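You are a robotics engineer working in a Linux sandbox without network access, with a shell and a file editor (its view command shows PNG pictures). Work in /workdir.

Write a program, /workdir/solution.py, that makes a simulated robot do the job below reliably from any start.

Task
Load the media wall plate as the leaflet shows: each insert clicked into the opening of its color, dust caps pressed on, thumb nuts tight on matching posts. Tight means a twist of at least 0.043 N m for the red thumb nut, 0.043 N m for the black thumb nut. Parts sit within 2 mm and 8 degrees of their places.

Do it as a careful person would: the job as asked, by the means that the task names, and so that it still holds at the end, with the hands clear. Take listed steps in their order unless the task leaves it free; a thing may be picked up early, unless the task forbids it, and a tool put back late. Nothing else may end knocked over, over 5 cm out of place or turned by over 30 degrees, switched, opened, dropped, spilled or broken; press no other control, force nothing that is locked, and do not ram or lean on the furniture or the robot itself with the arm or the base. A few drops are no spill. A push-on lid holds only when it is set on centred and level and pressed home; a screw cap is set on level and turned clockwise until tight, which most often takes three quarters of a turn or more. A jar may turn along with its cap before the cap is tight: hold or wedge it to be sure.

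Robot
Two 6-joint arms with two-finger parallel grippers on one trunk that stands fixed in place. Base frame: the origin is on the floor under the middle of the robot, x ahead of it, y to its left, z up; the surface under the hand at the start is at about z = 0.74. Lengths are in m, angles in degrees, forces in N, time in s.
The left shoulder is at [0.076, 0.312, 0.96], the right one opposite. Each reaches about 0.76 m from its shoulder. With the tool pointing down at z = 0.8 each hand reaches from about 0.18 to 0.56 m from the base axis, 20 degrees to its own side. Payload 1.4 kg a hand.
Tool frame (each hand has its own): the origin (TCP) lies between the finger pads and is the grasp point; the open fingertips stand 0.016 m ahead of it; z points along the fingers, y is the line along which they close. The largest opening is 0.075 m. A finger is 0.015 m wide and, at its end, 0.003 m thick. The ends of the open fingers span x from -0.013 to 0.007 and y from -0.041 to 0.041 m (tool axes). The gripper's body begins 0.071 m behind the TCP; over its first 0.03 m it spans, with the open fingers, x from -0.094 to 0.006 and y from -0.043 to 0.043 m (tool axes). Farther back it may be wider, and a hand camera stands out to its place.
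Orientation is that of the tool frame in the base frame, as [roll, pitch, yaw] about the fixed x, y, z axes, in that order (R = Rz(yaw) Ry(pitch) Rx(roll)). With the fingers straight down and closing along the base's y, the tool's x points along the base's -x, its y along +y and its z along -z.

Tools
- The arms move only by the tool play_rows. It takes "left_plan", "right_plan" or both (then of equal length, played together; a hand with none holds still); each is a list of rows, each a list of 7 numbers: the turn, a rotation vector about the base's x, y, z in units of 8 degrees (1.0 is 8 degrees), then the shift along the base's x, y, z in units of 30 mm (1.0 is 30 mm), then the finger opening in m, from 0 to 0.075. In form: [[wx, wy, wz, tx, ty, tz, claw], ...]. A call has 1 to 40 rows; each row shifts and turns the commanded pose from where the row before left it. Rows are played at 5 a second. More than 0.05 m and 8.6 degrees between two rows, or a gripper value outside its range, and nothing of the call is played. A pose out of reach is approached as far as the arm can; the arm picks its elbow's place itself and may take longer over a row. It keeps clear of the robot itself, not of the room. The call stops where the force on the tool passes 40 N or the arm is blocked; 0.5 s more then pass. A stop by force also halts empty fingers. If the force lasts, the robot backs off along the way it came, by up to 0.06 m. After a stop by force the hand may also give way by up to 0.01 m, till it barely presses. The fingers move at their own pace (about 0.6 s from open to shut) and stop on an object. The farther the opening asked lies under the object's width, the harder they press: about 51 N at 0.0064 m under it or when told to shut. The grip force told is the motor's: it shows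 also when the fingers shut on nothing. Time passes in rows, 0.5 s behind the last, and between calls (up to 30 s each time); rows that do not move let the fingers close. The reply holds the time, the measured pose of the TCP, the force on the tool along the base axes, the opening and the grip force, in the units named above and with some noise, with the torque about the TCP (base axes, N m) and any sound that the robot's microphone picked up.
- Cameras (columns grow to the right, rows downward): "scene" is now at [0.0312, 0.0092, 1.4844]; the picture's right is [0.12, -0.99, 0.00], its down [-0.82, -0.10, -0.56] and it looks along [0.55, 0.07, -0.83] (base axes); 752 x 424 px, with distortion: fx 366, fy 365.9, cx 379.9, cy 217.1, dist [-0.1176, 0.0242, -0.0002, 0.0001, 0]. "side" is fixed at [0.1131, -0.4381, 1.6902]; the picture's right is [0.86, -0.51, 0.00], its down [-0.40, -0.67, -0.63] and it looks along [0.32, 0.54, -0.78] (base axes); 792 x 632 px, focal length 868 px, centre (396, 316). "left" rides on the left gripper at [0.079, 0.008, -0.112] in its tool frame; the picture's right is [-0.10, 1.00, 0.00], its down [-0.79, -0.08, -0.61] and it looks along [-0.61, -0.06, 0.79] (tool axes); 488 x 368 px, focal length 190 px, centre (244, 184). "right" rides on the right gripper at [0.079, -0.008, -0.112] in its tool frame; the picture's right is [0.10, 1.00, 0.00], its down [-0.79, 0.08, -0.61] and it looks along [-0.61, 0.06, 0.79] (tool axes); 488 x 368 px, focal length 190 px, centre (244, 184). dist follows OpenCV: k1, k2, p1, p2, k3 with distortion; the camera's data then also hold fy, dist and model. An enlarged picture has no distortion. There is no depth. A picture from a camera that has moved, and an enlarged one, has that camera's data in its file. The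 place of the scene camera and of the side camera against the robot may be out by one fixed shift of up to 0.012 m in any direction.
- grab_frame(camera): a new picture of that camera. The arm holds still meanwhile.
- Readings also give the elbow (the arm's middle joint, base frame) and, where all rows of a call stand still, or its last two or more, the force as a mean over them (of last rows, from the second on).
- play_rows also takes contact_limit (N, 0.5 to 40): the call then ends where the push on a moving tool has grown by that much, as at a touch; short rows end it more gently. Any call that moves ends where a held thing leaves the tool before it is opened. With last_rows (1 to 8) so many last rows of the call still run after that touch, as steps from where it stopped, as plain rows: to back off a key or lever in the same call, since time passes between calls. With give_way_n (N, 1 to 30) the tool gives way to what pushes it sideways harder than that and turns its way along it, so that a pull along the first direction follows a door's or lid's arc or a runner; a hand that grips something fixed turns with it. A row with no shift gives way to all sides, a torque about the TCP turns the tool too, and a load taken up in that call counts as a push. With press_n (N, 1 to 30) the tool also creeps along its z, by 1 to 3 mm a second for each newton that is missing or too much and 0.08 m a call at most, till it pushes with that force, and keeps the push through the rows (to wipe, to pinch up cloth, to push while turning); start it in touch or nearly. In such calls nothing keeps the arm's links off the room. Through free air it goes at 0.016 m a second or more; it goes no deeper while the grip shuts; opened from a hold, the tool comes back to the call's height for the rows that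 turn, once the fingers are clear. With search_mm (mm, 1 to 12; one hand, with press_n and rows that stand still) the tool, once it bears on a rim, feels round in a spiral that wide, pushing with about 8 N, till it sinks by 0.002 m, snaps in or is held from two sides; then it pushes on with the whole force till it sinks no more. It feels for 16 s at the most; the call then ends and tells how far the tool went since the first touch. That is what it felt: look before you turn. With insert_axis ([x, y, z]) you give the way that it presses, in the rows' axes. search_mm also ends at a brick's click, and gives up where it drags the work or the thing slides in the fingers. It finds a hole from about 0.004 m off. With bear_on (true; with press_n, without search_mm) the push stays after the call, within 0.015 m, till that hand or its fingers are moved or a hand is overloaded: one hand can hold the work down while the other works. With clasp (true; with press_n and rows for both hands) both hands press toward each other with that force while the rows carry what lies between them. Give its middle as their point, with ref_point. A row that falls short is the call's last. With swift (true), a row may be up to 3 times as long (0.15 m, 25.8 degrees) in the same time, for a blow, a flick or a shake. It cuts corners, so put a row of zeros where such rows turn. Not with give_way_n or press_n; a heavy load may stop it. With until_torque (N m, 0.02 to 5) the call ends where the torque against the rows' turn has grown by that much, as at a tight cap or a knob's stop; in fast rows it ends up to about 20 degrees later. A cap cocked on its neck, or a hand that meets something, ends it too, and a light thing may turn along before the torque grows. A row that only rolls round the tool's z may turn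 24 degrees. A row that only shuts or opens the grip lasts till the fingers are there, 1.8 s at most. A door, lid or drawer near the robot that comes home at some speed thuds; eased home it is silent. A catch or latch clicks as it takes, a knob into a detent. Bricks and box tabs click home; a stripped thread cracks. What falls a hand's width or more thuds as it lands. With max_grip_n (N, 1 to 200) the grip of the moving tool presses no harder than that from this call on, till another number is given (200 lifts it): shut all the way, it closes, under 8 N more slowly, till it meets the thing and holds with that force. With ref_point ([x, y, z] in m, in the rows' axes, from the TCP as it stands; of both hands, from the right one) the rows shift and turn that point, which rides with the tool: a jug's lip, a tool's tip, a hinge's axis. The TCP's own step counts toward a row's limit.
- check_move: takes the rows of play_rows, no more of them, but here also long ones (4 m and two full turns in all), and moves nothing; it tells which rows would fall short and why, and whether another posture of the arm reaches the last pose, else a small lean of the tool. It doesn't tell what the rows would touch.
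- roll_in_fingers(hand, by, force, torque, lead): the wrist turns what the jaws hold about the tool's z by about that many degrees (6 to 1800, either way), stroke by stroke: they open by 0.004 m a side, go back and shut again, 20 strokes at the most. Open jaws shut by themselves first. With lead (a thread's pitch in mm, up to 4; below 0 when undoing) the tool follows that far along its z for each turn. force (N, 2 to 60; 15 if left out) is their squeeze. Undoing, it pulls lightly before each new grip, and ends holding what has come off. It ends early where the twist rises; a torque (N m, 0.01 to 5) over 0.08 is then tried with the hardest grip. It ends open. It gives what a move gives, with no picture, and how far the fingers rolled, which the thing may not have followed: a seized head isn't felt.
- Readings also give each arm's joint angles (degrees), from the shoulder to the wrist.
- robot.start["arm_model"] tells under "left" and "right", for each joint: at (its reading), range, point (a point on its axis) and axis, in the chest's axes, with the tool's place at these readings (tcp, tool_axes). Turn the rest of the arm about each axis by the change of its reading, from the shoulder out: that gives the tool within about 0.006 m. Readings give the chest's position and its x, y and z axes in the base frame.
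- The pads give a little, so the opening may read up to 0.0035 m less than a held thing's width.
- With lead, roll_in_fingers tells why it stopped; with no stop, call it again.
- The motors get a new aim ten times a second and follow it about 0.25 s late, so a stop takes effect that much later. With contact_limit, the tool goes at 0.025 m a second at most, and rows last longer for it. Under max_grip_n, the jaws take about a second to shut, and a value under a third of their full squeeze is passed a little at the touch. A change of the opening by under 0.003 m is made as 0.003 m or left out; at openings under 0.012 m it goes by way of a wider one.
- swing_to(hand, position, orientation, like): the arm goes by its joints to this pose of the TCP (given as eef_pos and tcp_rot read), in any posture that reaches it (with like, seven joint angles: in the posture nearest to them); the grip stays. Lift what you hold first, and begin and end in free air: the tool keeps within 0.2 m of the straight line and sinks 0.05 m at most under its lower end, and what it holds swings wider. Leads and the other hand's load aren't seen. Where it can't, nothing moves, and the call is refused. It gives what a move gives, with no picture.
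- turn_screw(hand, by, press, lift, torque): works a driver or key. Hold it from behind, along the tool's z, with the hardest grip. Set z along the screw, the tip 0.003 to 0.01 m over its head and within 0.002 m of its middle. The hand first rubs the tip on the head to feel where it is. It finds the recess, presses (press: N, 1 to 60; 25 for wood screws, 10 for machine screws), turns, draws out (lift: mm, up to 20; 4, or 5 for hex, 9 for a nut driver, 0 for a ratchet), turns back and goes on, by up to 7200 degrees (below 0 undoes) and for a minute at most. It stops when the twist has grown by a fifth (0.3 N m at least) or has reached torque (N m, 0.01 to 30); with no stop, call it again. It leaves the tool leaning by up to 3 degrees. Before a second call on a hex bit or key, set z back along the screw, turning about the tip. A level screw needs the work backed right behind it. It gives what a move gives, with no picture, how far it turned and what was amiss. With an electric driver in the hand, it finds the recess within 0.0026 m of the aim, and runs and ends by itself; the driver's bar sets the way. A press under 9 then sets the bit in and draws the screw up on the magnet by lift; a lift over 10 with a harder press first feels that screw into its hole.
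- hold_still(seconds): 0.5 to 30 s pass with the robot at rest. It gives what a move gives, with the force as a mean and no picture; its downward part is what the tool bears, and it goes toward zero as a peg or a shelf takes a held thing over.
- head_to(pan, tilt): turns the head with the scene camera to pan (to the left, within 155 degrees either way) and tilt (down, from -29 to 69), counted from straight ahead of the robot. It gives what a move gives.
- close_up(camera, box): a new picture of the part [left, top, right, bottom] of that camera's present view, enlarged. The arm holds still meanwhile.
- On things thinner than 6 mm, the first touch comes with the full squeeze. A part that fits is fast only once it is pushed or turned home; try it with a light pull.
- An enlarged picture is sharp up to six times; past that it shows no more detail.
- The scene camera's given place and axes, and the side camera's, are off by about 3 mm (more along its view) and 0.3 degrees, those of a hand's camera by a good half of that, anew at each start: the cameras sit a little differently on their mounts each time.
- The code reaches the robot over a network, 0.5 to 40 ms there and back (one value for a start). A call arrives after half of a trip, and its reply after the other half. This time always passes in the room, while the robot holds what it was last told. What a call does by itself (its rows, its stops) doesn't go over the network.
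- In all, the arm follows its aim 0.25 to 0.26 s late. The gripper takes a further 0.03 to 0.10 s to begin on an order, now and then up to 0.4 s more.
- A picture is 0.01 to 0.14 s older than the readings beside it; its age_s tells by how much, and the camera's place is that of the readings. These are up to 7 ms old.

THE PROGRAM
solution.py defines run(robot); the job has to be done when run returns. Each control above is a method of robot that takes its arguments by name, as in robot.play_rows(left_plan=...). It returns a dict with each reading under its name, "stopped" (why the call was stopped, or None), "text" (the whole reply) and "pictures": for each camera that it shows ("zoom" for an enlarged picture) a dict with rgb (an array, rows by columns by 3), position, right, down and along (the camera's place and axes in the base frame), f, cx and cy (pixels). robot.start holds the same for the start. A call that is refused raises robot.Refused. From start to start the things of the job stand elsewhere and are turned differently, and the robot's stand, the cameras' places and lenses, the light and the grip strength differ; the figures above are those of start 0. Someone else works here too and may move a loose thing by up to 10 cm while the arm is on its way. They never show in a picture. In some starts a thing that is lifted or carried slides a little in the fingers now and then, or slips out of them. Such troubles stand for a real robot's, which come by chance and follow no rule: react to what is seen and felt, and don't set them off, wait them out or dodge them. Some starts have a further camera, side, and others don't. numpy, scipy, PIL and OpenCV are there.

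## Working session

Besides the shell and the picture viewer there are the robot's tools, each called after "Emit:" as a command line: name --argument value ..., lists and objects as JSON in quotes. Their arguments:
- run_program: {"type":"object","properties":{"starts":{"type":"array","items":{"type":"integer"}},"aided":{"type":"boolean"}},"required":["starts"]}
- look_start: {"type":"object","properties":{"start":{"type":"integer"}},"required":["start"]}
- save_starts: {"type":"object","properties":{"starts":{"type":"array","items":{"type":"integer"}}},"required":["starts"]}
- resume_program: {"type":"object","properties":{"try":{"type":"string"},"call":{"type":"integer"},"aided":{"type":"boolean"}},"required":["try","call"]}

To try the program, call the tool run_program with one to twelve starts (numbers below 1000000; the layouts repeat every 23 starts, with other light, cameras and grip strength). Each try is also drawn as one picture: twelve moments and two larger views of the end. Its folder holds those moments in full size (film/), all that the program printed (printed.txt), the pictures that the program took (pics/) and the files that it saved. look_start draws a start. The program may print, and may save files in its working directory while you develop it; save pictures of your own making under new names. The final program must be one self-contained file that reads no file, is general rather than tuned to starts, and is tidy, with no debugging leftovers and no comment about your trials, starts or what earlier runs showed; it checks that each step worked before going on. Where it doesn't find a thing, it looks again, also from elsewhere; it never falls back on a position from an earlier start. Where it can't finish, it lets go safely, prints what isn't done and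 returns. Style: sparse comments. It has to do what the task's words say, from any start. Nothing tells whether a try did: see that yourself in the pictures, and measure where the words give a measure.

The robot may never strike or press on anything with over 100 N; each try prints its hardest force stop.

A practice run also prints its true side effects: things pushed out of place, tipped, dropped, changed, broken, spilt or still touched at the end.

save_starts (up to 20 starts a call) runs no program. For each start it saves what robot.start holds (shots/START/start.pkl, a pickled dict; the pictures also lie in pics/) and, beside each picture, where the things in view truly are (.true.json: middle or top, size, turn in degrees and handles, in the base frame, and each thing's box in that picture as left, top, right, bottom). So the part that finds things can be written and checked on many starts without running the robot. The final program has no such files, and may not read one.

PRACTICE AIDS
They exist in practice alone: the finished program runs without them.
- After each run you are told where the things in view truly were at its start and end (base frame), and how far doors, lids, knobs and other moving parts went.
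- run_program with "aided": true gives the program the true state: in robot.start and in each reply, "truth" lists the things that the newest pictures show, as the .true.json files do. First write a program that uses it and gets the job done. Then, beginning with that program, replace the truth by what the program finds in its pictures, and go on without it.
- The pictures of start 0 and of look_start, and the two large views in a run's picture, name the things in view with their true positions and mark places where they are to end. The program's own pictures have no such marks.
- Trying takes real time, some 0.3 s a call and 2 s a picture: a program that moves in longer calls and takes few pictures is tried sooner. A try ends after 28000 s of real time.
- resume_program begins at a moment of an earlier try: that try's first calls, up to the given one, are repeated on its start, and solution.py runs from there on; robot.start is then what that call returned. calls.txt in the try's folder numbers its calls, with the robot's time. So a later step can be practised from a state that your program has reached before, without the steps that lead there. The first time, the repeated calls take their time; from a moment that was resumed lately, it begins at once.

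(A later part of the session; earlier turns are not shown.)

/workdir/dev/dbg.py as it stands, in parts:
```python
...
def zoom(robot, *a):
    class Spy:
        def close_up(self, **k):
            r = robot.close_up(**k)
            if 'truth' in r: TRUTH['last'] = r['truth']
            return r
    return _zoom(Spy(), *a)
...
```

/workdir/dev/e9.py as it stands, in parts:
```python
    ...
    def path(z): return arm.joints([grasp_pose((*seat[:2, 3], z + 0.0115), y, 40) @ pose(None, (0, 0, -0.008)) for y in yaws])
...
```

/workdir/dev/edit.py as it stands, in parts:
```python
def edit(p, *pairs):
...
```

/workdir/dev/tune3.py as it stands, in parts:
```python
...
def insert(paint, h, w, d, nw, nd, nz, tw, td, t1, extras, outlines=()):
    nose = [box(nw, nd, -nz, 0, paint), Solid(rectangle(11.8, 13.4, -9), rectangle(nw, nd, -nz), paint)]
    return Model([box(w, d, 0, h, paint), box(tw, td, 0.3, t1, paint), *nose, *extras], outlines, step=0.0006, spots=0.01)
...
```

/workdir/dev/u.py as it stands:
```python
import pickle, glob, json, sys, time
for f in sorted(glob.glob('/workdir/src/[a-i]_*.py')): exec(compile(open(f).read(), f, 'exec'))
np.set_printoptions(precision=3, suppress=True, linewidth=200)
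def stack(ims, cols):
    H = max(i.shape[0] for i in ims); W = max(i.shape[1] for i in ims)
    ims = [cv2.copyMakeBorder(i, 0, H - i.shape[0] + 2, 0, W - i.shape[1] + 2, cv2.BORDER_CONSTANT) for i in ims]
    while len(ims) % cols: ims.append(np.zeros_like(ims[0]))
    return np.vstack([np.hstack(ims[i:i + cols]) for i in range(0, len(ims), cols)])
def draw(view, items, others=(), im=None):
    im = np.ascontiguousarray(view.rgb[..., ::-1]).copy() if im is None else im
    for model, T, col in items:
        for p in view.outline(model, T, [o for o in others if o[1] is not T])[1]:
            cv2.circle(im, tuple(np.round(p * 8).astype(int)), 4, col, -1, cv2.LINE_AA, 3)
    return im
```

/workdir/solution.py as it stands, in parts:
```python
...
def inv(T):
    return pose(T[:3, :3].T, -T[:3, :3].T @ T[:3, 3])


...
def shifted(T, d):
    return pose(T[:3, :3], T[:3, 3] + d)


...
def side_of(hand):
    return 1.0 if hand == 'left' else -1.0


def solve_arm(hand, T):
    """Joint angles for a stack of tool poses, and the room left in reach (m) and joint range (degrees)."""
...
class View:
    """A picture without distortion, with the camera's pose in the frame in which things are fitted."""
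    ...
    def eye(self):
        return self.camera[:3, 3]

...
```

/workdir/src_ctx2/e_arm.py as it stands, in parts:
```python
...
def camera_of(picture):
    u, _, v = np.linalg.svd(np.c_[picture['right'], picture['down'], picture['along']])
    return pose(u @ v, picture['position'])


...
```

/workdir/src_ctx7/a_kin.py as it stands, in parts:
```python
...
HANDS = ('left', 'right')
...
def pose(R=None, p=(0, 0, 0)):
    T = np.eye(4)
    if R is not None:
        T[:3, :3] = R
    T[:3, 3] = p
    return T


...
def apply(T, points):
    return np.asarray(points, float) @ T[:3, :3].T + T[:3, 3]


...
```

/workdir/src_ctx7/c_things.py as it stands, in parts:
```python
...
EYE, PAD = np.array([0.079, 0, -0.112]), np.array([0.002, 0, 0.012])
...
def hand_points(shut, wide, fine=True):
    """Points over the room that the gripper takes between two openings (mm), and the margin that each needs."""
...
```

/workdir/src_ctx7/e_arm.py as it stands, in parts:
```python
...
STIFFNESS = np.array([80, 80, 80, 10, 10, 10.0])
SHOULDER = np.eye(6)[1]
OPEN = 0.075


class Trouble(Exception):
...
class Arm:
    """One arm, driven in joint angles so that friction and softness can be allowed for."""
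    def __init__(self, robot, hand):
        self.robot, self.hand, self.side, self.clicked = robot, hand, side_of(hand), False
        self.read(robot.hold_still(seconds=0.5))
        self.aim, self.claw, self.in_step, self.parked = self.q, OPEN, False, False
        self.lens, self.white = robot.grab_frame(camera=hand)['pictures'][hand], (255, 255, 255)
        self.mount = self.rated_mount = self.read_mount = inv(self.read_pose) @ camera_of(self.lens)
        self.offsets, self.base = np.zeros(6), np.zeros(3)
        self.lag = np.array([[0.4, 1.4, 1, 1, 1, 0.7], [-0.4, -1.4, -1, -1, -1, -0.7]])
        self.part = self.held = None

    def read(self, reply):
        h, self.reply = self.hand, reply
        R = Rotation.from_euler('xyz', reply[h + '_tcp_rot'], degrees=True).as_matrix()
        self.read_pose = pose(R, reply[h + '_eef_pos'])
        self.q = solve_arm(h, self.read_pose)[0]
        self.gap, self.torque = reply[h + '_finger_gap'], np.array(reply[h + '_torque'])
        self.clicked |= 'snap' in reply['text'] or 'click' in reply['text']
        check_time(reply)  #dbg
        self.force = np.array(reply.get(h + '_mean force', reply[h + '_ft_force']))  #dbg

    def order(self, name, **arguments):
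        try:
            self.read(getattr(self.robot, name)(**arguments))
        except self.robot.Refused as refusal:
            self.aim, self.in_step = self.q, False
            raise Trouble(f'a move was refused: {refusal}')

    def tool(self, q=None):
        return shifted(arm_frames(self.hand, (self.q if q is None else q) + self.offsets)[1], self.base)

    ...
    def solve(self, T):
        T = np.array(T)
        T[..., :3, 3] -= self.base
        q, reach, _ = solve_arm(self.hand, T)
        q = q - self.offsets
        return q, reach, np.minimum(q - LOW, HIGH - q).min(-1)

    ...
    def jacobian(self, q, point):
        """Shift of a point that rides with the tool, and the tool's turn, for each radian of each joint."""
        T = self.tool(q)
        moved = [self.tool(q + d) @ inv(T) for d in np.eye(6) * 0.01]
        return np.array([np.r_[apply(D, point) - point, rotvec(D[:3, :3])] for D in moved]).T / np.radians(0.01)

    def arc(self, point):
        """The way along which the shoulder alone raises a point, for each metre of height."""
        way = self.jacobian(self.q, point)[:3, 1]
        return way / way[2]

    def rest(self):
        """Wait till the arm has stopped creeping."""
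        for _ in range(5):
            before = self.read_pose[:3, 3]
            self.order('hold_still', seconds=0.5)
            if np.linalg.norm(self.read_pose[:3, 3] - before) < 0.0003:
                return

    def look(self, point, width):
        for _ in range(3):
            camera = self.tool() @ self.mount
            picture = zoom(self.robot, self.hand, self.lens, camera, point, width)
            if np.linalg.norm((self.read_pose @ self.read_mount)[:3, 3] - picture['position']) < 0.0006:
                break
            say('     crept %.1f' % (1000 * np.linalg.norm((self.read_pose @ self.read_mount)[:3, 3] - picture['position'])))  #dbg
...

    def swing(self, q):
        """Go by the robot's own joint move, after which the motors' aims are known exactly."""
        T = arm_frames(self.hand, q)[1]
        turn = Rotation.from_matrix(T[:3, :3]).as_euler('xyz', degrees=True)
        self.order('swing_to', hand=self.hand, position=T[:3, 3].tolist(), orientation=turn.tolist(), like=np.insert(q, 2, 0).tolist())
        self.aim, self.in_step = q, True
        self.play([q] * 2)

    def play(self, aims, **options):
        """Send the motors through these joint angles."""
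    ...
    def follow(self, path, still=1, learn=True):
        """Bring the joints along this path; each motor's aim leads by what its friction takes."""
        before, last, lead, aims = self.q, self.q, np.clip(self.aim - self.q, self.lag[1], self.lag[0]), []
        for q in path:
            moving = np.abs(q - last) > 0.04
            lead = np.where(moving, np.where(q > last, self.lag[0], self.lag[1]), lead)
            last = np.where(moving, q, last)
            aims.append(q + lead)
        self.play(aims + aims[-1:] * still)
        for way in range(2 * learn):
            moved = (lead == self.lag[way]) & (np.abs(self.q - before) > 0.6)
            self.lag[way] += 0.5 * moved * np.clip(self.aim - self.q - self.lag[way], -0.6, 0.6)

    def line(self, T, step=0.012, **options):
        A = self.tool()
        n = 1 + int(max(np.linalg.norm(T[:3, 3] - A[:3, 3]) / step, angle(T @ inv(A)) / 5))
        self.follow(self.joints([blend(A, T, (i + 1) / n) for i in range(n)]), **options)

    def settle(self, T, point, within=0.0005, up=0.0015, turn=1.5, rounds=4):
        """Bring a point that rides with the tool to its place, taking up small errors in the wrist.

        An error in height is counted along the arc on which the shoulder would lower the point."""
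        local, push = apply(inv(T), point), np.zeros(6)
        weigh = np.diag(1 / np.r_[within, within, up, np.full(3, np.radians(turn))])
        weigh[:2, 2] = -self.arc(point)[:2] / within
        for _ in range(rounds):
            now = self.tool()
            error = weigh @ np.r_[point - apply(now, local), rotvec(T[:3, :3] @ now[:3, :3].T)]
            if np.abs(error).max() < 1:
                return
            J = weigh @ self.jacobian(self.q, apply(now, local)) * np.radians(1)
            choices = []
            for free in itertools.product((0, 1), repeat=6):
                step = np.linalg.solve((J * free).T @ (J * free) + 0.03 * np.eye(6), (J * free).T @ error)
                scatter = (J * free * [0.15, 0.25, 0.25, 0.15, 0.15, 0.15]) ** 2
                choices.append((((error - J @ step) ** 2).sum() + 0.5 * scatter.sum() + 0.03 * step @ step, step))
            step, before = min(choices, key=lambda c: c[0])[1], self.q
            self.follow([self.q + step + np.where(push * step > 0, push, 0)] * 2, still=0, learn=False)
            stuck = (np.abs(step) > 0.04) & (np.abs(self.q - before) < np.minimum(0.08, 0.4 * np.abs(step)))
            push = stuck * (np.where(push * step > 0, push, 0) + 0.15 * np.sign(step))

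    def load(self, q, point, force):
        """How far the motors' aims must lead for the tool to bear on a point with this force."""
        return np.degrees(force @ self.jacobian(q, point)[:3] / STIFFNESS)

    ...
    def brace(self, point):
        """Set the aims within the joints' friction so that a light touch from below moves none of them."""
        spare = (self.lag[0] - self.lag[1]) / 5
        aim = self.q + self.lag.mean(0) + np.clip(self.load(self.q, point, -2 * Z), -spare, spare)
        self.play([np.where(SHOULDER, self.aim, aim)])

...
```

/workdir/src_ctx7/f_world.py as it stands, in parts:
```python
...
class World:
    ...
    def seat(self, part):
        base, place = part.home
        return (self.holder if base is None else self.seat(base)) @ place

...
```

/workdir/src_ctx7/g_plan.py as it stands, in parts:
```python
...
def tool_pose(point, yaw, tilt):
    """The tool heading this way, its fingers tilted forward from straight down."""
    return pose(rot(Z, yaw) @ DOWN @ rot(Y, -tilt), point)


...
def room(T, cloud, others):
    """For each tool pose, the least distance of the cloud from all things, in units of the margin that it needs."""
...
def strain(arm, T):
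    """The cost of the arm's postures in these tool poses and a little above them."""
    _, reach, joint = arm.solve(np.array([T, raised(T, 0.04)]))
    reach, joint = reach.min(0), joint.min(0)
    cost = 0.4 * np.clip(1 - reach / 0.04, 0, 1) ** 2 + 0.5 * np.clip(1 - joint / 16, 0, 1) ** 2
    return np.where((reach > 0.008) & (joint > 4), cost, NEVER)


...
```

```bash
cd /workdir && cat src/f_world.py
```

```text
# ---------------------------------------------------------------- what lies where

LEVELS = (TABLE, TABLE + 0.009, BOARD_TOP, RACK_TOP, PLATE_TOP)
AKIN = ({'red', 'orange'}, {'orange', 'brass'}, {'white', 'grey'}, {'grey', 'black', 'hole'})
UPRIGHT, UPSIDE_DOWN, ON_X, ON_Y = np.eye(3), rot(X, 180), rot(Y, -90), rot(X, 90)


def best_view(views, point):
    return max(views, key=lambda v: min(*v.project(point), *(v.size - v.project(point))))


class Part:
    """A loose part. home gives the thing that it goes on and its seat there."""

    def __init__(self, kind, paint, model, home):
        self.kind, self.paint, self.model, self.home = kind, paint, model, home
        self.name = kind if kind == 'dust cap' else f'{paint} {kind}'
        self.is_nut, self.is_cap = kind == 'thumb nut', kind == 'dust cap'
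        self.is_insert = not (self.is_nut or self.is_cap)
        self.has_rods = any(s.paint == 'brass' for s in model.solids)
        self.rests = [ON_X] + [ON_Y] * (not self.is_nut) + [UPRIGHT, UPSIDE_DOWN] * (not self.has_rods)
        # Its heights over the seat where it meets the rim, and under which it has surely entered.
        self.rim = 0.012 if self.is_nut else 0.008 if self.is_cap else 0.009
        self.entered = 0.009 if self.is_nut else 0.0072 if kind == 'data jack' else 0.006
        self.spins = np.array([pose(rot(Z, a)) for a in range(0, 360, 15 if self.is_nut else 180)])
        self.flip = pose(UPSIDE_DOWN, 2 * model.middle)
        self.pose, self.seated, self.last_seen, self.not_at = None, False, None, []
        self.odds, self.presses = 0.0, 0

    def grips(self):
        """The ways to hold the part: the line of closing, the point between the pads, and that point in the tool frame."""
        waist = self.model.middle if self.is_cap else Z * (0.012 if self.paint == 'grey' else 0.009 if self.is_insert else 0.008)
        sides = [(axis, waist, PAD + 0.0015 * Z * self.is_cap) for axis in ((X,) if self.is_nut else (X, Y))]
        return sides + [(axis, self.model.middle, PAD - [0.0005, 0, 0.0015]) for axis in (Z, -Z) if self.is_insert]

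    def middle(self, T=None):
        return apply(self.pose if T is None else T, self.model.middle)

    def resting(self, R, x, y, level):
        """The pose in which the part's middle is over x, y and its lowest point on the level."""
        x, y = np.array([x, y]) - (R @ self.model.middle)[:2]
        return pose(R, (x, y, level - (self.model.points @ R[2]).min()))

    def weigh_ends(self, view, T, others):
        """Add what this view tells to the odds that the part's open end is where T has it."""
        for sign, H in ((1, T), (-1, T @ self.flip)):
            if self.is_cap:
                self.odds += sign * view.evidence(self.model, fit([view], self.model, H, spread_of(1.5, 1), others, 4), others)
            elif self.is_nut and H[:3, 2] @ unit(self.middle(H) - view.eye) > 0.3:
                self.odds += 2 * sign * (view.matches(NUT_MOUTH, fit([view], NUT_MOUTH, H, spread_of(0.5, 0.7), others, 6), others) - 0.4).sum()

    def likelier(self, T):
        """T, turned end for end if the odds are against it."""
        T, self.odds = T if self.odds >= 0 else T @ self.flip, abs(self.odds)
        return T

    def turns(self, rest, step=15):
        span = 360 if abs(rest[2, 2]) < 0.5 else step if self.is_nut else 180
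        return [rot(Z, yaw) @ rest for yaw in range(0, span, step)]


def leaflet_parts():
    """The parts in the order of the leaflet's steps, within a step the far row first."""
    kinds = (('data jack', 'blue', jack_model('blue')), ('data jack', 'orange', jack_model('orange')),
             ('coax coupler', 'white', coax_model()), ('video coupler', 'grey', coupler_model()),
             ('speaker post', 'red', post_model('red')), ('speaker post', 'black', post_model('black')))
    inserts = {c: Part(kind, c, model, (None, pose(None, np.r_[OPENINGS[c], 0] / 1000))) for kind, c, model in kinds}
    top = pose(None, (0, 0, 0.014))
    caps = [Part('dust cap', 'white', cap_model(), (inserts[c], top)) for c in ('blue', 'orange')]
    return [*inserts.values(), *caps, *(Part('thumb nut', c, nut_model(c), (inserts[c], top)) for c in ('red', 'black'))]


class World:
    def __init__(self):
        self.holder_model, self.board_model, self.leaflet_model = holder_model(), board_model(), leaflet_model()
        self.holder, self.boards, self.leaflet, self.parts = None, [], None, leaflet_parts()

    def fixtures(self):
        placed = [(self.holder_model, self.holder), (self.leaflet_model, self.leaflet), *((self.board_model, T) for T in self.boards)]
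        return [(model, T) for model, T in placed if T is not None]

    def loose(self, but=None):
        return [(p.model, p.pose) for p in self.parts if p is not but and p.pose is not None]

    def others(self, but=None):
        return self.fixtures() + self.loose(but)

    def seat(self, part):
        base, place = part.home
        return (self.holder if base is None else self.seat(base)) @ place

    def started(self, part, T):
        """Whether the part in this pose stands in its seat, if not yet home."""
        off = inv(self.seat(part)) @ T
        return bool(np.linalg.norm(off[:2, 3]) < 0.0035 and abs(off[2, 3]) < part.entered + 0.0005 and between(off[:3, 2], Z) < 10)

    def move_holder(self, T):
        self.holder = T
        for part in self.parts:
            part.pose = self.seat(part) if part.seated else part.pose

    def scan(self, view, model, z, xs, count):
        """The best places in the overview for a large thing whose long side faces the robot."""
        slider, found, fits = Slider(view.coarse(2), 2, 0.085 * view.scale((0.5, 0, z))), [], []
        for x, y, yaw in itertools.product(xs, np.arange(-0.42, 0.5, 0.15), range(-130, -49, 5)):
            T = pose(rot(Z, yaw), (x, y, z))
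            layer, uv, weight = view.edge_terms(model, T)
            total, shift = slider.best(layer, uv, weight)
            found.append((total / len(model.at), pose(T[:3, :3], view.on_level(view.project(T[:3, 3]) + shift, z))))
        for _, T in sorted(found, key=lambda f: -f[0]):
            if len(fits) < count + 2 and all(np.linalg.norm(T[:3, 3] - H[:3, 3]) > 0.02 for _, H in fits):
                for width in (6, 4):
                    T = fit([view], model, T, spread_of((0.1, 0.1, 4), np.array([8, 8, 0.5])), (), width)
                fits.append((view.agreement(model, T), T))
        chosen = []
        for score, T in sorted(fits, key=lambda f: -f[0]):
            if score > 0.33 and all(np.linalg.norm(T[:3, 3] - H[:3, 3]) > 0.1 for H in chosen):
                chosen.append(T)
        return chosen[:count]

    def white(self, view, holder):
        """What a white top face looks like in this view, judged by the plate."""
        points = [(x, y, 0) for x in (-0.068, -0.023, 0.023, 0.068) for y in (-0.02, 0, 0.02)]
        label = np.array([(x, np.sign(OPENINGS['grey'][1]) * 0.0386, 0) for x in (-0.006, 0, 0.006)])
        return np.float32(np.maximum(view.colour(apply(holder, points)) / [0.84, 0.81, 0.72], view.colour(apply(holder, label)) / [0.73, 0.76, 0.78]))

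    def settled(self, part, T):
        """The pose set down on the top face that is just under it, and level where it nearly is."""
        if any(np.linalg.norm(part.middle(T) - part.middle(S)) < 0.008 and between(T[:3, 2], Z) < 20 for S in self.sockets(part)):
            return T
        R, low = T[:3, :3], apply(T, part.model.points)[:, 2].min()
        if part.is_nut:
            R = R @ rot(Z, np.degrees(np.arctan2(R[2, 1], R[2, 0]))) if abs(R[2, 2]) < 0.99 else R
        up = R[:, np.abs(R[2]).argmax()] * np.sign(R[2, np.abs(R[2]).argmax()])
        if between(up, Z) < 6:
            R = rot(np.cross(up, Z), between(up, Z)) @ R
        for level in (TABLE, BOARD_TOP):
            if abs(low - level) < 0.004:
                return part.resting(R, *part.middle(T)[:2], level)
        return pose(R, T[:3, 3])

    def is_top(self, points):
        """Which of these points lie on a free top face."""
        below, above = (clearance(points + [0, 0, dz], self.fixtures()) for dz in (-0.002, 0.002))
        return ((below < 0.001) | (points[..., 2] < TABLE + 0.001)) & (above > 0)

    def taken(self, view, part, T=None):
        """The pixels that other things account for. A part that stands at T on its base hides that."""
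        own = set(part.model.spot_paint)
        akin = own.union(*(paints for paints in AKIN if paints & own))
        base = part.home[0] if T is not None and np.linalg.norm(part.middle(T) - part.middle(self.seat(part))) < 0.012 else None
        marks = [apply(S, o) for model, S in self.fixtures() for o in model.outlines if not base]
        marks += [apply(p.pose, s.points) for p in self.parts if p not in (part, base) and p.pose is not None for s in p.model.solids if s.paint in akin]
        mask = view.covered(marks + [apply(S, model.points) for model, S in self.fixtures() if model is self.leaflet_model])
        if part.paint in ('black', 'grey'):
            plate, *rest = (apply(self.holder, s.points) for s in self.holder_model.solids)
            mask |= view.covered(rest) & ~view.covered([plate])
        return mask | view.traced([o for o in self.others(part) if not (base and o[0] is base.model)])

    def sockets(self, part):
        """The places made for the part: the racks' pockets and its own seat."""
        pockets = [T @ pose(None, (x, 0.033, 0.024)) for T in self.boards for x in (-0.05, 0, 0.05)] if part.is_insert else []
        ready = part.home[0] is None or part.home[0].seated
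        return pockets + [shifted(self.seat(part), [0, 0, dz]) for dz in (0, 0.006) if ready]

    def blobs(self, view, part, count):
        """Where corners and colour hint at the part: points above the table, each with a rank."""
        mm = view.scale(view.on_level(view.size / 2, TABLE)) / 1000
        free = ~self.taken(view, part)
        like = cv2.GaussianBlur(view.painted(part.paint) * free, (0, 0), 4 * mm)
        rank = view.corners(free, 4.5 * mm) * np.sqrt(np.minimum(like, 0.35))
        rank[view.covered([apply(self.holder, self.holder_model.points)])] *= 0.5
        v, u = np.nonzero((rank == cv2.dilate(rank, np.ones((int(22 * mm) | 1,) * 2, np.uint8))) & (rank > 0.01))
        points = view.on_level(np.c_[u, v], TABLE + 0.018)
        homes = np.array([T[:3, 3] for T in self.boards + [self.holder]] + [part.last_seen] * (part.last_seen is not None))
        away = np.linalg.norm(points[:, None] - homes, axis=2).min(1)
        rank = rank[v, u] * within(away, 0, 0.14, 0.15) * view.inside(np.c_[u, v], 6 * mm)
        return [(rank[i], points[i]) for i in np.argsort(-rank)[:count]]

    def guesses(self, view, part, point):
        """Ways in which the part may rest about this point's line of sight: kind of rest, turn, place and level."""
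        ring = np.array([[np.cos(a), np.sin(a), 0] for a in np.arange(16) * np.pi / 8])
        for level in LEVELS:
            x, y, _ = view.on_level(view.project(point), level + 0.01)
            if self.is_top(np.array([x, y, level]) + np.vstack([0.004 * ring, 0.014 * ring])).any():
                leans = [np.eye(3)]
                ledge = self.is_top(np.array([x, y, BOARD_TOP]) + 0.02 * ring)
                if level == TABLE and 0 < ledge.sum() < 12:
                    leans.append(rot(np.cross(ring[ledge].sum(0), Z), 20 if part.is_insert else 35))
                for (i, lean), (j, rest) in itertools.product(enumerate(leans), enumerate(part.rests)):
                    for R in part.turns(rest):
                        yield (i, j, level), lean @ R, (x, y), level

    def can_rest(self, part, T, level, leaning, slack):
        gap = clearance(apply(T, part.model.at[::3]), self.others(part)).min()
        under = np.array([*part.middle(T)[:2], level]) + slack * np.array([X, Y, -X, -Y])
        return gap > -slack and (gap < slack if leaning else self.is_top(under).any())

    def recognise(self, view, part, point, blind=(), reach=0.014, slack=0.003):
        """The poses that best explain the picture about this point, each with its evidence, the best first."""
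        model, others = part.model, self.others(part) + list(blind)
        small, fine = view.crop(point, 0.11, 1700), view.crop(point, 0.11, 4500)
        top = small.on_level(small.grid(2), TABLE + 0.021)
        seen = in_sight(top.reshape(-1, 3), view.eye, [o for o in self.fixtures() + list(blind)]).reshape(top.shape[:2])
        keys, taken = [(paint, lit) for paint in sorted(set(model.spot_paint)) for lit in (False, True)], self.taken(small, part)
        votes = np.array([cv2.blur(np.float32(small.vote(key, taken)), (2, 2))[::2, ::2] for key in keys])
        layers = np.concatenate([(small.coarse(2) - 0.15) * ~taken[::2, ::2], votes])
        sliders, kinds = [Slider(layers * mask, 2, reach * small.scale(point)) for mask in (seen, 1)], {}
        for kind, R, place, level in self.guesses(view, part, point):
            T = part.resting(R, *place, level)
            uv, paint, lit, area = small.surface(model, T)
            faces = 8 + 2 * np.searchsorted([k[0] for k in keys[::2]], paint) + lit, uv, area
            total, shift = sliders[level > BOARD_TOP].best(*map(np.concatenate, zip(small.edge_terms(model, T, most=90), faces)))
            middle = small.on_level(small.project(part.middle(T)) + shift, part.middle(T)[2])
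            kinds.setdefault(kind, []).append((total, shifted(T, middle - part.middle(T)), kind))
        starts = []
        for found in kinds.values():
            found.sort(key=lambda f: -f[0])
            starts += itertools.islice((f for f in found[:8] if self.can_rest(part, f[1], f[2][2], f[2][0], slack + 0.002)), 2)
        starts = [(T, *kind[::2]) for _, T, kind in sorted(starts, key=lambda f: -f[0])[:8]]
        known = self.sockets(part) + [part.pose] * (part.pose is not None)
        starts += [(T, False, None) for T in known if np.linalg.norm(fine.project(part.middle(T)) - fine.project(point)) < 0.02 * fine.scale(point)]
        results, taken = [], self.taken(fine, part)
        for T, leaning, level in starts:
            spread = spread_of((8, 8, 10) if leaning else (1.5, 1.5, 10), np.array([4, 4, 300 * slack])) if level else spread_of(3, 400 * slack)
            T = fit([fine], model, fit([small], model, T, spread, others, 4), spread, others, 4, T)
            if level is None or self.can_rest(part, T, level, leaning, slack):
                mask = taken if level else self.taken(fine, part, T)
                results.append((fine.evidence(model, T, others, mask) - 8 * leaning - 15 * (level not in (None, TABLE, BOARD_TOP)), T))
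        return sorted(results, key=lambda r: -r[0])

    def in_socket(self, views, part, blind=()):
        others, found = self.others(part) + list(blind), [(0, None)]
        for T in self.sockets(part):
            if all(np.linalg.norm(part.middle(T) - point) > 0.012 for point in part.not_at):
                view = best_view(views, part.middle(T)).crop(part.middle(T), 0.07, 4500)
                T = fit([view], part.model, T, spread_of(2, 1.2), others, 4)
                found.append((view.evidence(part.model, T, others, self.taken(view, part, T)), T))
        return max(found, key=lambda f: f[0])

    def search(self, views, part, blind=()):
        """The evidence and pose of the best candidate for the part in these views."""
        found, tried = [self.in_socket(views, part, blind)], []
        for _, point in sorted((blob for view in views for blob in self.blobs(view, part, 8)), key=lambda b: -b[0]):
            if len(tried) < 8 and max(f[0] for f in found) < 80 and all(np.linalg.norm(point - p) > 0.012 for p in tried + part.not_at):
                tried.append(point)
                found += self.recognise(best_view(views, point), part, point, blind)[:1]
        return max(found, key=lambda f: f[0])

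    def credible(self, view, part, evidence, T, blind):
        """Whether a close view shows the part beyond doubt."""
        return evidence > 25 and view.crop(part.middle(T), 0.11, 4500).agreement(part.model, T, self.others(part) + blind, 1.3) > 0.38

    def find_parts(self, views, parts):
        """Place these parts afresh; those that stand out best come first and account for their pixels."""
        for part in parts:
            part.pose = None
        for part in parts:
            evidence, T = self.in_socket(views, part)
            part.pose = T if evidence > 35 else None
        for part in sorted(parts, key=lambda p: (p.paint == 'grey', not p.is_insert, not p.has_rods)):
            if part.pose is None:
                evidence, T = self.search(views, part)
                part.pose = self.settled(part, T) if evidence > 18 else None
```

```bash
cd /workdir && cat > dev/t_sweep.py <<'E'
exec(open('/workdir/dev/u.py').read())
class Stub(Arm):
    def __init__(s, h): s.hand, s.offsets, s.base = h, np.zeros(6), np.zeros(3)
arms = [Stub(h) for h in HANDS]
seen = set()
for f in sorted(glob.glob('runs/0*/found.pkl'), key=lambda f: int(f.split('start')[1].split('/')[0])):
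    n = int(f.split('start')[1].split('/')[0])
    if n % 23 in seen: continue
    seen.add(n % 23)
    w = World(); w.holder, w.boards, w.leaflet, poses, shift = pickle.load(open(f, 'rb'))
    for p in w.parts[:8]: p.pose, p.seated = w.seat(p), True
    out=[]
    for part in w.parts[8:]:
        centre, others = apply(w.seat(part), 0.0095 * Z), w.others(part)
        row=[]
        for tilt in (30,35,40,45,50,55):
            best=0
            for arm in arms:
                T = np.array([tool_pose(centre, yaw, tilt) @ pose(None, -PAD + [-0.002, 0, 0.0015]) for yaw in range(150, -151, -5)])
                q,reach,joint=arm.solve(T)
                good = (q[:,2]>55)&(joint>8) & (room(T, hand_points(15, 32), others) > 1.3)
                best=max([best]+[len(list(r)) for g,r in itertools.groupby(good) if g])
            row.append(max(5*best-5,0))
        out.append(row); part.pose=w.seat(part)
    print(n, w.holder[:2,3], *out)
E
python3 dev/t_sweep.py
```

```text
0 [0.554 0.074] [0, 55, 85, 95, 105, 115] [80, 100, 115, 120, 130, 130]
1 [0.552 0.017] [25, 75, 95, 105, 115, 115] [100, 120, 125, 130, 130, 135]
2 [0.558 0.032] [0, 55, 80, 95, 105, 110] [85, 105, 115, 120, 125, 130]
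3 [0.546 0.005] [50, 85, 100, 110, 115, 125] [120, 130, 130, 135, 140, 140]
4 [ 0.57  -0.062] [70, 90, 110, 120, 120, 125] [130, 135, 140, 145, 145, 145]
5 [ 0.542 -0.027] [80, 100, 110, 120, 125, 130] [140, 140, 145, 145, 150, 145]
6 [0.538 0.031] [30, 80, 95, 110, 110, 120] [105, 120, 125, 135, 135, 135]
7 [0.551 0.129] [90, 105, 115, 125, 125, 130] [150, 150, 150, 150, 150, 150]
8 [0.558 0.081] [0, 50, 80, 95, 105, 110] [80, 100, 110, 120, 125, 130]
9 [0.56  0.135] [55, 85, 105, 110, 120, 125] [120, 130, 135, 135, 140, 140]
10 [0.552 0.037] [0, 60, 80, 100, 105, 110] [85, 105, 115, 125, 125, 130]
11 [ 0.56 -0.07] [90, 110, 120, 125, 130, 130] [145, 150, 150, 150, 150, 150]
12 [0.554 0.024] [0, 55, 80, 95, 105, 110] [90, 110, 120, 125, 130, 130]
13 [0.55  0.037] [5, 70, 90, 100, 110, 120] [95, 115, 120, 125, 125, 135]
14 [ 0.551 -0.071] [95, 110, 120, 130, 130, 130] [150, 150, 155, 155, 150, 150]
15 [0.544 0.005] [55, 85, 105, 115, 115, 125] [120, 130, 135, 140, 140, 140]
16 [0.59  0.009] [0, 0, 40, 70, 85, 95] [35, 75, 95, 105, 115, 115]
17 [ 0.529 -0.042] [110, 120, 130, 135, 135, 135] [160, 160, 160, 160, 160, 160]
18 [0.58  0.016] [0, 0, 60, 80, 95, 100] [60, 90, 105, 110, 120, 125]
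19 [0.554 0.083] [35, 75, 95, 105, 115, 115] [115, 125, 130, 135, 135, 140]
```

```bash
cd /workdir && python3 - <<'E'
import sys; sys.path.insert(0,'dev')
from edit import edit
edit('src/e_arm.py',
 ("SHOULDER = np.eye(6)[1]\n", "FRICTION = np.array([[0.4, 1.55, 0.9, 1.3, 1.1, 0.9], [-0.4, -2, -1.25, -1.35, -1.1, -0.9]])  # Degrees by which each joint trails its aim, either way.\nSHOULDER = np.eye(6)[1]\n"),
 (("        self.robot, self.hand, self.side, self.clicked", "        self.part = self.held = None"),
'''        self.robot, self.hand, self.side, self.clicked = robot, hand, side_of(hand), False
        self.offsets, self.base, self.lag = np.zeros(6), np.zeros(3), FRICTION.copy()
        self.read(robot.hold_still(seconds=0.5))
        self.aim, self.claw, self.in_step, self.parked = self.q, OPEN, False, False
        self.lens, self.white = robot.grab_frame(camera=hand)['pictures'][hand], (255, 255, 255)
        self.mount = self.rated_mount = inv(self.tool()) @ camera_of(self.lens)
'''),
 ('''        self.read_pose = pose(R, reply[h + '_eef_pos'])
        self.q = solve_arm(h, self.read_pose)[0]
''', '''        q = solve_arm(h, pose(R, reply[h + '_eef_pos']))[0]
        J = self.jacobian(q, self.tool(q)[:3, 3]) * np.repeat([10, 0.6], 3)[:, None]
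        self.q = q + np.linalg.solve(J.T @ J + np.eye(6), np.delete(reply[h + '_joint angles'], 2) - q)
'''),
 (("    def rest(self):", "    def swing(self, q):"),
'''    def rest(self):
        """Wait till the arm has stopped creeping."""
        for _ in range(5):
            before = self.tool()[:3, 3]
            self.order('hold_still', seconds=0.5)
            if np.linalg.norm(self.tool()[:3, 3] - before) < 0.0005:
                return

    def look(self, point, width):
        self.rest()
        camera = self.tool() @ self.mount
        return View(zoom(self.robot, self.hand, self.lens, camera, point, width), camera, self.white, shaded=True)

'''),
 ('''        for way in range(2 * learn):
            moved = (lead == self.lag[way]) & (np.abs(self.q - before) > 0.6)
            self.lag[way] += 0.5 * moved * np.clip(self.aim - self.q - self.lag[way], -0.6, 0.6)
''','''        for way in range(2 * (learn and self.q[2] > STRETCHED)):
            moved = (lead == self.lag[way]) & (np.abs(self.q - before) > 0.6)
            lag = self.lag[way] + 0.2 * moved * np.clip(self.aim - self.q - self.lag[way], -0.5, 0.5)
            self.lag[way] = np.clip(lag / FRICTION[way], 0.7, [1.3, 1.25, 1.15, 1.1, 1.1, 1.1]) * FRICTION[way]
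'''),
 ("OPEN = 0.075\n", "OPEN = 0.075\nSTRETCHED = 55  # Under this elbow angle the arm follows quick steps badly.\n"),
 ('''            self.follow([self.q + step + np.where(push * step > 0, push, 0)] * 2, still=0, learn=False)
''','''            self.follow([self.q + step + np.where(push * step > 0, push, 0)], learn=False)
'''),
 ('''        self.play(aims + aims[-1:] * still)
''','''        slow = int(np.clip((STRETCHED + 5 - self.q[2]) / 4, 0, 7))
        self.play([*np.linspace(self.aim, aims[0], slow + 2)[1:], *aims[1:], *aims[-1:] * (still + still * slow // 2)])
'''),
)
edit('src/g_plan.py', ("cost = 0.4 * np.clip(1 - reach / 0.04, 0, 1) ** 2", "cost = 1.5 * np.clip(1 - reach / 0.04, 0, 1) ** 2"))
E
sed -n 20,50p src/e_arm.py
cat > dev/e_ident.py <<'E'
def run(robot):
    arm = Arm(robot, 'right'); rng = np.random.default_rng(int(1000 * arm.q[0]) % 1000)
    for e in (34, 42, 50, 65, 90):
        P = np.array([-25, 55 - (e - 34) / 2 - 8, e, 55 - (e - 34) / 2, 80, -20.0]); arm.swing(P); out = []
        for k in range(7):
            T = shifted(arm.tool(P), rng.normal(0, 0.003, 3)); point = apply(T, PAD); t = arm.reply['t']
            if k == 0: arm.line(T, learn=False)
            arm.settle(T, point, 0.0004, 0.002, 1.5); arm.brace(point); t = arm.reply['t'] - t; arm.rest()
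            error = apply(arm.tool(), PAD) - point
            out.append('%.1f/%.0f(%.0f)' % (1000 * np.linalg.norm(error - error[2] * arm.arc(point)), 1000 * error[2], t))
        print(e, *out)
E
cat src/[a-i]_*.py dev/dbg.py dev/e_ident.py > solution.py; python3 -m py_compile solution.py
```

```text
class Arm:
    """One arm, driven in joint angles so that friction and softness can be allowed for."""

    def __init__(self, robot, hand):
        self.robot, self.hand, self.side, self.clicked = robot, hand, side_of(hand), False
        self.offsets, self.base, self.lag = np.zeros(6), np.zeros(3), FRICTION.copy()
        self.read(robot.hold_still(seconds=0.5))
        self.aim, self.claw, self.in_step, self.parked = self.q, OPEN, False, False
        self.lens, self.white = robot.grab_frame(camera=hand)['pictures'][hand], (255, 255, 255)
        self.mount = self.rated_mount = inv(self.tool()) @ camera_of(self.lens)
        self.part = self.held = None

    def read(self, reply):
        h, self.reply = self.hand, reply
        R = Rotation.from_euler('xyz', reply[h + '_tcp_rot'], degrees=True).as_matrix()
        q = solve_arm(h, pose(R, reply[h + '_eef_pos']))[0]
        J = self.jacobian(q, self.tool(q)[:3, 3]) * np.repeat([10, 0.6], 3)[:, None]
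        self.q = q + np.linalg.solve(J.T @ J + np.eye(6), np.delete(reply[h + '_joint angles'], 2) - q)
        self.gap, self.torque = reply[h + '_finger_gap'], np.array(reply[h + '_torque'])
        self.clicked |= 'snap' in reply['text'] or 'click' in reply['text']
        check_time(reply)  #dbg
        self.force = np.array(reply.get(h + '_mean force', reply[h + '_ft_force']))  #dbg

    def order(self, name, **arguments):
        try:
            self.read(getattr(self.robot, name)(**arguments))
        except self.robot.Refused as refusal:
            self.aim, self.in_step = self.q, False
            raise Trouble(f'a move was refused: {refusal}')
```

Emit:
run_program --starts '[12,14,7]' --aided true

```text
start 12: the program ran to its end; ended at 297 s after 212 calls; force stops 0; side effects: none; picture: runs/028_start12/film.png
truly, at the start (base frame, m): wall plate holder middle [0.561, 0.028, 0.76], turned -88.0 degrees; grey video coupler middle [0.534, 0.329, 0.783], turned -68.0 degrees; orange data jack middle [0.552, 0.283, 0.782], turned -68.0 degrees; blue data jack middle [0.571, 0.236, 0.782], turned -68.0 degrees; black speaker post middle [0.527, -0.142, 0.76], turned -28.0 degrees; white coax coupler middle [0.611, -0.221, 0.748], turned -93.0 degrees; red speaker post middle [0.453, -0.139, 0.75], turned -174.0 degrees; dust cap middle [0.478, 0.329, 0.758], turned 175.0 degrees; dust cap middle [0.52, 0.202, 0.758], turned -175.0 degrees; red thumb nut middle [0.461, -0.218, 0.747], turned -104.0 degrees; black thumb nut middle [0.608, -0.293, 0.748], turned -112.0 degrees; jack parts board middle [0.523, 0.271, 0.758], turned -68.0 degrees; post parts board middle [0.54, -0.21, 0.758], turned -90.0 degrees
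truly, at the end (base frame, m): wall plate holder middle [0.561, 0.028, 0.76], turned -88.0 degrees; grey video coupler middle [0.534, 0.329, 0.783], turned -68.0 degrees; orange data jack middle [0.552, 0.283, 0.782], turned -68.0 degrees; blue data jack middle [0.571, 0.236, 0.782], turned -68.0 degrees; black speaker post middle [0.527, -0.142, 0.76], turned -28.0 degrees; white coax coupler middle [0.611, -0.221, 0.748], turned -93.0 degrees; red speaker post middle [0.453, -0.139, 0.75], turned -174.0 degrees; dust cap middle [0.478, 0.329, 0.758], turned 175.0 degrees; dust cap middle [0.52, 0.202, 0.758], turned -175.0 degrees; red thumb nut middle [0.461, -0.218, 0.747], turned -104.0 degrees; black thumb nut middle [0.608, -0.293, 0.748], turned -112.0 degrees; post parts board middle [0.54, -0.21, 0.758], turned -90.0 degrees; jack parts board middle [0.523, 0.271, 0.758], turned -68.0 degrees
34 2.1/-5(15) 3.3/10(12) 2.7/-5(12) 1.4/3(12) 2.2/-1(9) 3.5/-8(12) 0.3/-2(12)
42 1.1/0(11) 0.7/1(8) 1.3/-3(8) 0.1/-1(4) 0.7/2(8) 0.8/-2(8) 3.5/-5(7)
50 0.8/0(11) 1.0/-4(9) 0.9/-2(3) 1.6/1(9) 2.7/-2(9) 0.4/2(9) 1.0/-0(9)
65 1.8/-1(3) 0.2/-1(2) 0.5/-0(2) 0.5/-0(4) 1.1/-0(5) 0.8/-1(4) 0.9/-1(2)
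90 0.8/-2(4) 0.8/-3(2) 0.6/3(5) 1.8/-4(5) 0.7/2(4) 0.3/-0(5) 0.8/-2(4)

start 14: the program ran to its end; ended at 274 s after 213 calls; force stops 0; side effects: none; picture: runs/028_start14/film.png
truly, at the start (base frame, m): wall plate holder middle [0.544, -0.08, 0.76], turned -86.0 degrees; grey video coupler middle [0.564, 0.232, 0.783], turned -81.0 degrees; orange data jack middle [0.572, 0.183, 0.782], turned -81.0 degrees; blue data jack middle [0.58, 0.134, 0.782], turned -81.0 degrees; black speaker post middle [0.533, -0.25, 0.76], turned 57.0 degrees; white coax coupler middle [0.619, -0.327, 0.75], turned -31.0 degrees; red speaker post middle [0.572, -0.36, 0.778], turned -90.0 degrees; dust cap middle [0.471, 0.17, 0.753], turned 63.0 degrees; dust cap middle [0.47, 0.076, 0.746], turned 56.0 degrees; red thumb nut middle [0.52, -0.289, 0.76], turned 76.0 degrees; black thumb nut middle [0.51, -0.34, 0.76], turned -90.0 degrees; jack parts board middle [0.541, 0.178, 0.758], turned -81.0 degrees; post parts board middle [0.54, -0.31, 0.758], turned -90.0 degrees
truly, at the end (base frame, m): wall plate holder middle [0.544, -0.08, 0.76], turned -86.0 degrees; grey video coupler middle [0.564, 0.232, 0.783], turned -81.0 degrees; orange data jack middle [0.572, 0.183, 0.782], turned -81.0 degrees; blue data jack middle [0.58, 0.134, 0.782], turned -81.0 degrees; black speaker post middle [0.533, -0.25, 0.76], turned 57.0 degrees; white coax coupler middle [0.619, -0.327, 0.75], turned -31.0 degrees; red speaker post middle [0.572, -0.36, 0.778], turned -90.0 degrees; dust cap middle [0.471, 0.17, 0.753], turned 63.0 degrees; dust cap middle [0.47, 0.076, 0.746], turned 56.0 degrees; red thumb nut middle [0.52, -0.289, 0.76], turned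 76.0 degrees; black thumb nut middle [0.51, -0.34, 0.76], turned -90.0 degrees; post parts board middle [0.54, -0.31, 0.758], turned -90.0 degrees; jack parts board middle [0.541, 0.178, 0.758], turned -81.0 degrees
34 1.7/-2(8) 1.0/2(10) 0.8/2(10) 0.7/1(10) 2.2/-2(10) 0.2/2(10) 4.4/14(10)
42 1.2/-1(10) 0.9/0(8) 0.2/4(8) 1.9/1(8) 0.3/0(8) 1.2/-2(8) 1.0/-5(7)
50 2.4/-5(8) 0.3/-9(7) 0.6/1(7) 0.8/-1(7) 0.2/3(7) 0.6/0(7) 1.3/-0(7)
65 1.2/-0(4) 0.2/2(3) 0.8/0(4) 0.4/2(3) 1.0/-1(3) 0.5/1(3) 0.2/-1(4)
90 0.9/1(4) 1.5/2(4) 0.4/0(4) 1.1/0(2) 0.5/3(5) 1.8/-3(4) 0.4/1(5)

start 7: the program ran to its end; ended at 297 s after 210 calls; force stops 0; side effects: none; picture: runs/028_start7/film.png
truly, at the start (base frame, m): wall plate holder middle [0.549, 0.126, 0.76], turned -98.0 degrees; grey video coupler middle [0.572, 0.4, 0.783], turned -90.0 degrees; orange data jack middle [0.572, 0.35, 0.782], turned -90.0 degrees; blue data jack middle [0.572, 0.3, 0.782], turned -90.0 degrees; black speaker post middle [0.612, -0.103, 0.748], turned -114.0 degrees; white coax coupler middle [0.476, -0.001, 0.75], turned 115.0 degrees; red speaker post middle [0.572, -0.16, 0.778], turned -90.0 degrees; dust cap middle [0.459, 0.283, 0.749], turned -32.0 degrees; dust cap middle [0.498, 0.421, 0.758], turned 168.0 degrees; red thumb nut middle [0.51, -0.08, 0.76], turned -90.0 degrees; black thumb nut middle [0.51, -0.14, 0.76], turned -90.0 degrees; jack parts board middle [0.54, 0.35, 0.758], turned -90.0 degrees
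truly, at the end (base frame, m): wall plate holder middle [0.549, 0.126, 0.76], turned -98.0 degrees; grey video coupler middle [0.572, 0.4, 0.783], turned -90.0 degrees; orange data jack middle [0.572, 0.35, 0.782], turned -90.0 degrees; blue data jack middle [0.572, 0.3, 0.782], turned -90.0 degrees; black speaker post middle [0.612, -0.103, 0.748], turned -114.0 degrees; white coax coupler middle [0.476, -0.001, 0.75], turned 115.0 degrees; red speaker post middle [0.572, -0.16, 0.778], turned -90.0 degrees; dust cap middle [0.459, 0.283, 0.749], turned -32.0 degrees; dust cap middle [0.498, 0.421, 0.758], turned 168.0 degrees; red thumb nut middle [0.51, -0.08, 0.76], turned -90.0 degrees; black thumb nut middle [0.51, -0.14, 0.76], turned -90.0 degrees; jack parts board middle [0.54, 0.35, 0.758], turned -90.0 degrees; post parts board middle [0.54, -0.11, 0.758], turned -90.0 degrees
34 0.8/-0(15) 1.1/-1(12) 3.9/-15(12) 2.3/6(12) 0.8/4(12) 0.7/-1(12) 2.0/2(12)
42 0.8/3(12) 0.7/-2(10) 0.6/-1(9) 4.1/-8(10) 2.5/-5(10) 1.6/-0(9) 0.9/1(8)
50 0.6/-1(8) 0.0/1(4) 2.5/3(7) 0.5/0(7) 2.1/-3(7) 0.6/-0(7) 0.5/0(2)
65 1.8/1(3) 0.6/1(4) 0.2/2(4) 0.5/-0(4) 0.2/0(3) 0.5/1(5) 0.7/-1(4)
90 1.7/2(6) 0.7/2(4) 0.1/1(4) 0.7/1(2) 0.4/-4(2) 0.5/-3(4) 0.6/3(4)
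```

```bash
cd /workdir && cat dev/seat.py | head -30; python3 dev/seat.py 023 'coax|post|nut' | cut -c1-260 | head -60
```

```text
import sys, glob, re
# seat.py run regex : one line per set-in attempt: aligns, height after sink (seen/true), stirs, height after
for d in sorted(glob.glob(f'/workdir/runs/{sys.argv[1]}*'), key=lambda d: int(d.split('start')[1].split('_')[0])):
    name = ''; out = ''; n = 0; st = 0
    for l in open(d + '/out.txt'):
        m = re.match(r'^(#\d+)+', l); pic = m.group(1) if m else ''
        if m: l = l[m.end():]
        l = re.sub(r' +', ' ', l).replace('[ ', '[').replace(' ]', ']')
        m = re.match(r'^((?:\w+ ){2,3})(\d+)$', l)
        if m: name = m.group(1)
        if not re.search(sys.argv[2], name): continue
        if l.startswith(' to') and 'True' in l: out += '\n' + d.split('start')[1] + ' ' + name[:9] + ' ' + l.split()[1]
        if l.startswith(' attempt') and not l.startswith(' attempt 0.6') : out += '\n      '
        if l.startswith(' align'): n += 1
        if l.startswith(' stir'): st += 1
        if l.startswith(' push'): out += ' p' + l.split()[1] * ('True' in l); n = st = 0
        if l.startswith(' over seat'):
            seen = l.split('[')[1].split(']')[0].split()
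            true = l.split('true ')[1].split(']')[0][1:] if 'true' in l else '?'
            if n or st: out += ' %s%s%s %s(%s)' % (pic * bool(n), ' a%d' % n * bool(n), 's%d' % st * bool(st), seen[5], true)
            n = st = 0
    print(out.replace(' p p', ' p').replace(' p p', ' p').replace(' p p', ' p'), end='')

2 white coa -6/61/1
       #18 a2 10.9(0.9 -1.8 11.1) #27 a5 8.1(0.9 -1.8 9.1) s4 8.2(0.8 -0.8 9.1)
      
2 white coa -6/60/0
       #43 a3 11.4(1.7 0.3 11.1) #47 a1 6.2(0.7 0.2 6.1) s1 2.9(0.5 1.2 1.1) p26
2 red speak -7/61/1
       #73 a1 10.5(2.1 -1.6 10.6) #77 a1 7.6(0.9 0.3 7.6) s4 1.3(0.9 0.3 1.6) p14
2 red thumb -22/60/0
       #103 a1 6.6(0.9 0.3 6.1)
7 white coa -9/60/0
       #13 a2 13.1(-0.9 -0.9 13.1) #21 a4 7.6(-1.1 0.1 8.1) s4 3.8(-1.1 0.1 1.1) p26
7 red speak -8/51/0
       #44 a2 14.1(0.6 -1.1 13.6) #52 a4 5.3(-0.7 0.8 4.6) s1 2.(-0.7 0.8 1.6) p26
7 red thumb 7/47/0
       #78 a3 11.(0.5 -0.1 11.1) s2 6.4(0.3 0.9 6.1)
8 white coa 102/-40/0
       #19 a2 13.4(-0.7 -0.4 12.1) #25 a2 10.8(-0.7 -0.4 8.1) s4 4.8(-0.5 0.6 1.1) p14
8 red speak 12/61/1
       #54 a2 13.5(1.4 -0.5 13.6) #62 a4 8.1(-0.6 -0.1 8.6) s3 2.4(-0.4 0.9 1.6) p p p p p
8 red thumb 95/-40/0
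       #121 a3 11.8(-0.9 -0.1 11.1) s2 7.7(0.1 -0.2 6.1)
9 white coa 8/59/0
       #18 a2 11.6(-0.2 -1.8 12.1) #27 a5 6.1(-0.1 -0.8 5.1) s2 4.5(-0.1 -0.8 1.1) p26
9 red speak 8/60/0
       #55 a2 12.(-1.8 -2.2 11.6) #62 a3 5.7(0.5 -0.5 5.6) s1 1.1(0.5 -0.5 1.6) p23
9 red thumb -22/50/0
       #86 a2 7.4(-0.5 -0.4 7.1)
12 white coa 93/-38/0
       #17 a1 11.2(-1.5 -3. 11.1) #23 a2 7.6(-1.5 -1. 8.1) s4 7.3(-0.4 0. 8.1)
       #32 a3 7.5(-3.5 -2.9 9.1) s4 8.(-3.5 -2.9 9.1)
       #41 a3 7.5(-0.5 -1. 8.1) s3 3.6(-0.4 0. 4.1) p29
12 red speak 2/60/0
       #62 a1 12.6(0.5 -1.2 12.6) #68 a2 9.(-0.5 -1.2 8.6) s4 8.1(-0.4 -0.2 8.6)
       #77 a3 9.1(1.5 -2.3 9.6) s3 9.(0.5 -1.2 8.6)
       #86 a3 8.(-0.4 -0.2 7.6) s3 1.8(-0.4 0.8 1.6) p17
12 red thumb 152/-38/-1
       #109 a2 12.6(0.5 -2.2 12.1) s4 11.3(-0.4 -0.2 11.1)
       #115 a1 12.6(-1.5 -1.2 12.1) s4 6.5(-0.4 -0.2 6.1)
13 white coa -10/61/0
       #18 a2 8.9(2.4 -0.3 9.1) #25 a3 13.1(1.1 1.5 8.1) s4 9.8(0.3 0.4 1.1)
       #35 a4 8.(0.4 -0.6 8.1) s4 1.1(0.3 0.4 1.1) p23
13 red speak -11/39/0
       #59 a3 12.3(2.3 -1.2 11.6) #66 a3 4.3(-0. 0.4 4.6) p17
13 red thumb -25/48/1
       #81 a2 11.2(0.3 -1.6 12.1) s2 6.3(-0. 0.4 6.1)
14 white coa 4/61/0
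       #16 a1 11.2(2.3 -1.1 11.1) #23 a3 10.(0.4 0. 6.1) s4 2.7(0.4 0. 1.1) p26
14 red speak 3/20/0
       #44 a1 17.3(-0.6 -0.9 17.6) #51 a3 8.3(0.3 -2. 9.6) s3 0.6(0.5 0. 1.6) p20
14 red thumb -41/50/1
       #69 a3 11.(0.4 -1. 11.1) s2 6.3(0.5 0. 6.1)
15 white coa 89/-41/1
       #18 a2 13.8(-0.1 -0. 12.1) #25 a3 7.7(-0.1 -0. 6.1) s1 3.2(-0.1 -0. 1.1) p23
15 red speak 0/30/0
       #51 a5 14.5(2.9 -0.9 14.6) #57 a2 6.7(-0.1 0.1 5.6) s1 2.(-0.1 0.1 1.6) p17
15 red thumb -15/39/0
       #75 a3 6.2(-0.1 0.1 6.1)
16 white coa 3/40/0
       #11 a1 9.1(2.1 -2.1 9.1) #20 a5 9.1(0.1 -1. 9.1) s4 1.3(0.2 0. 1.1) p23
```

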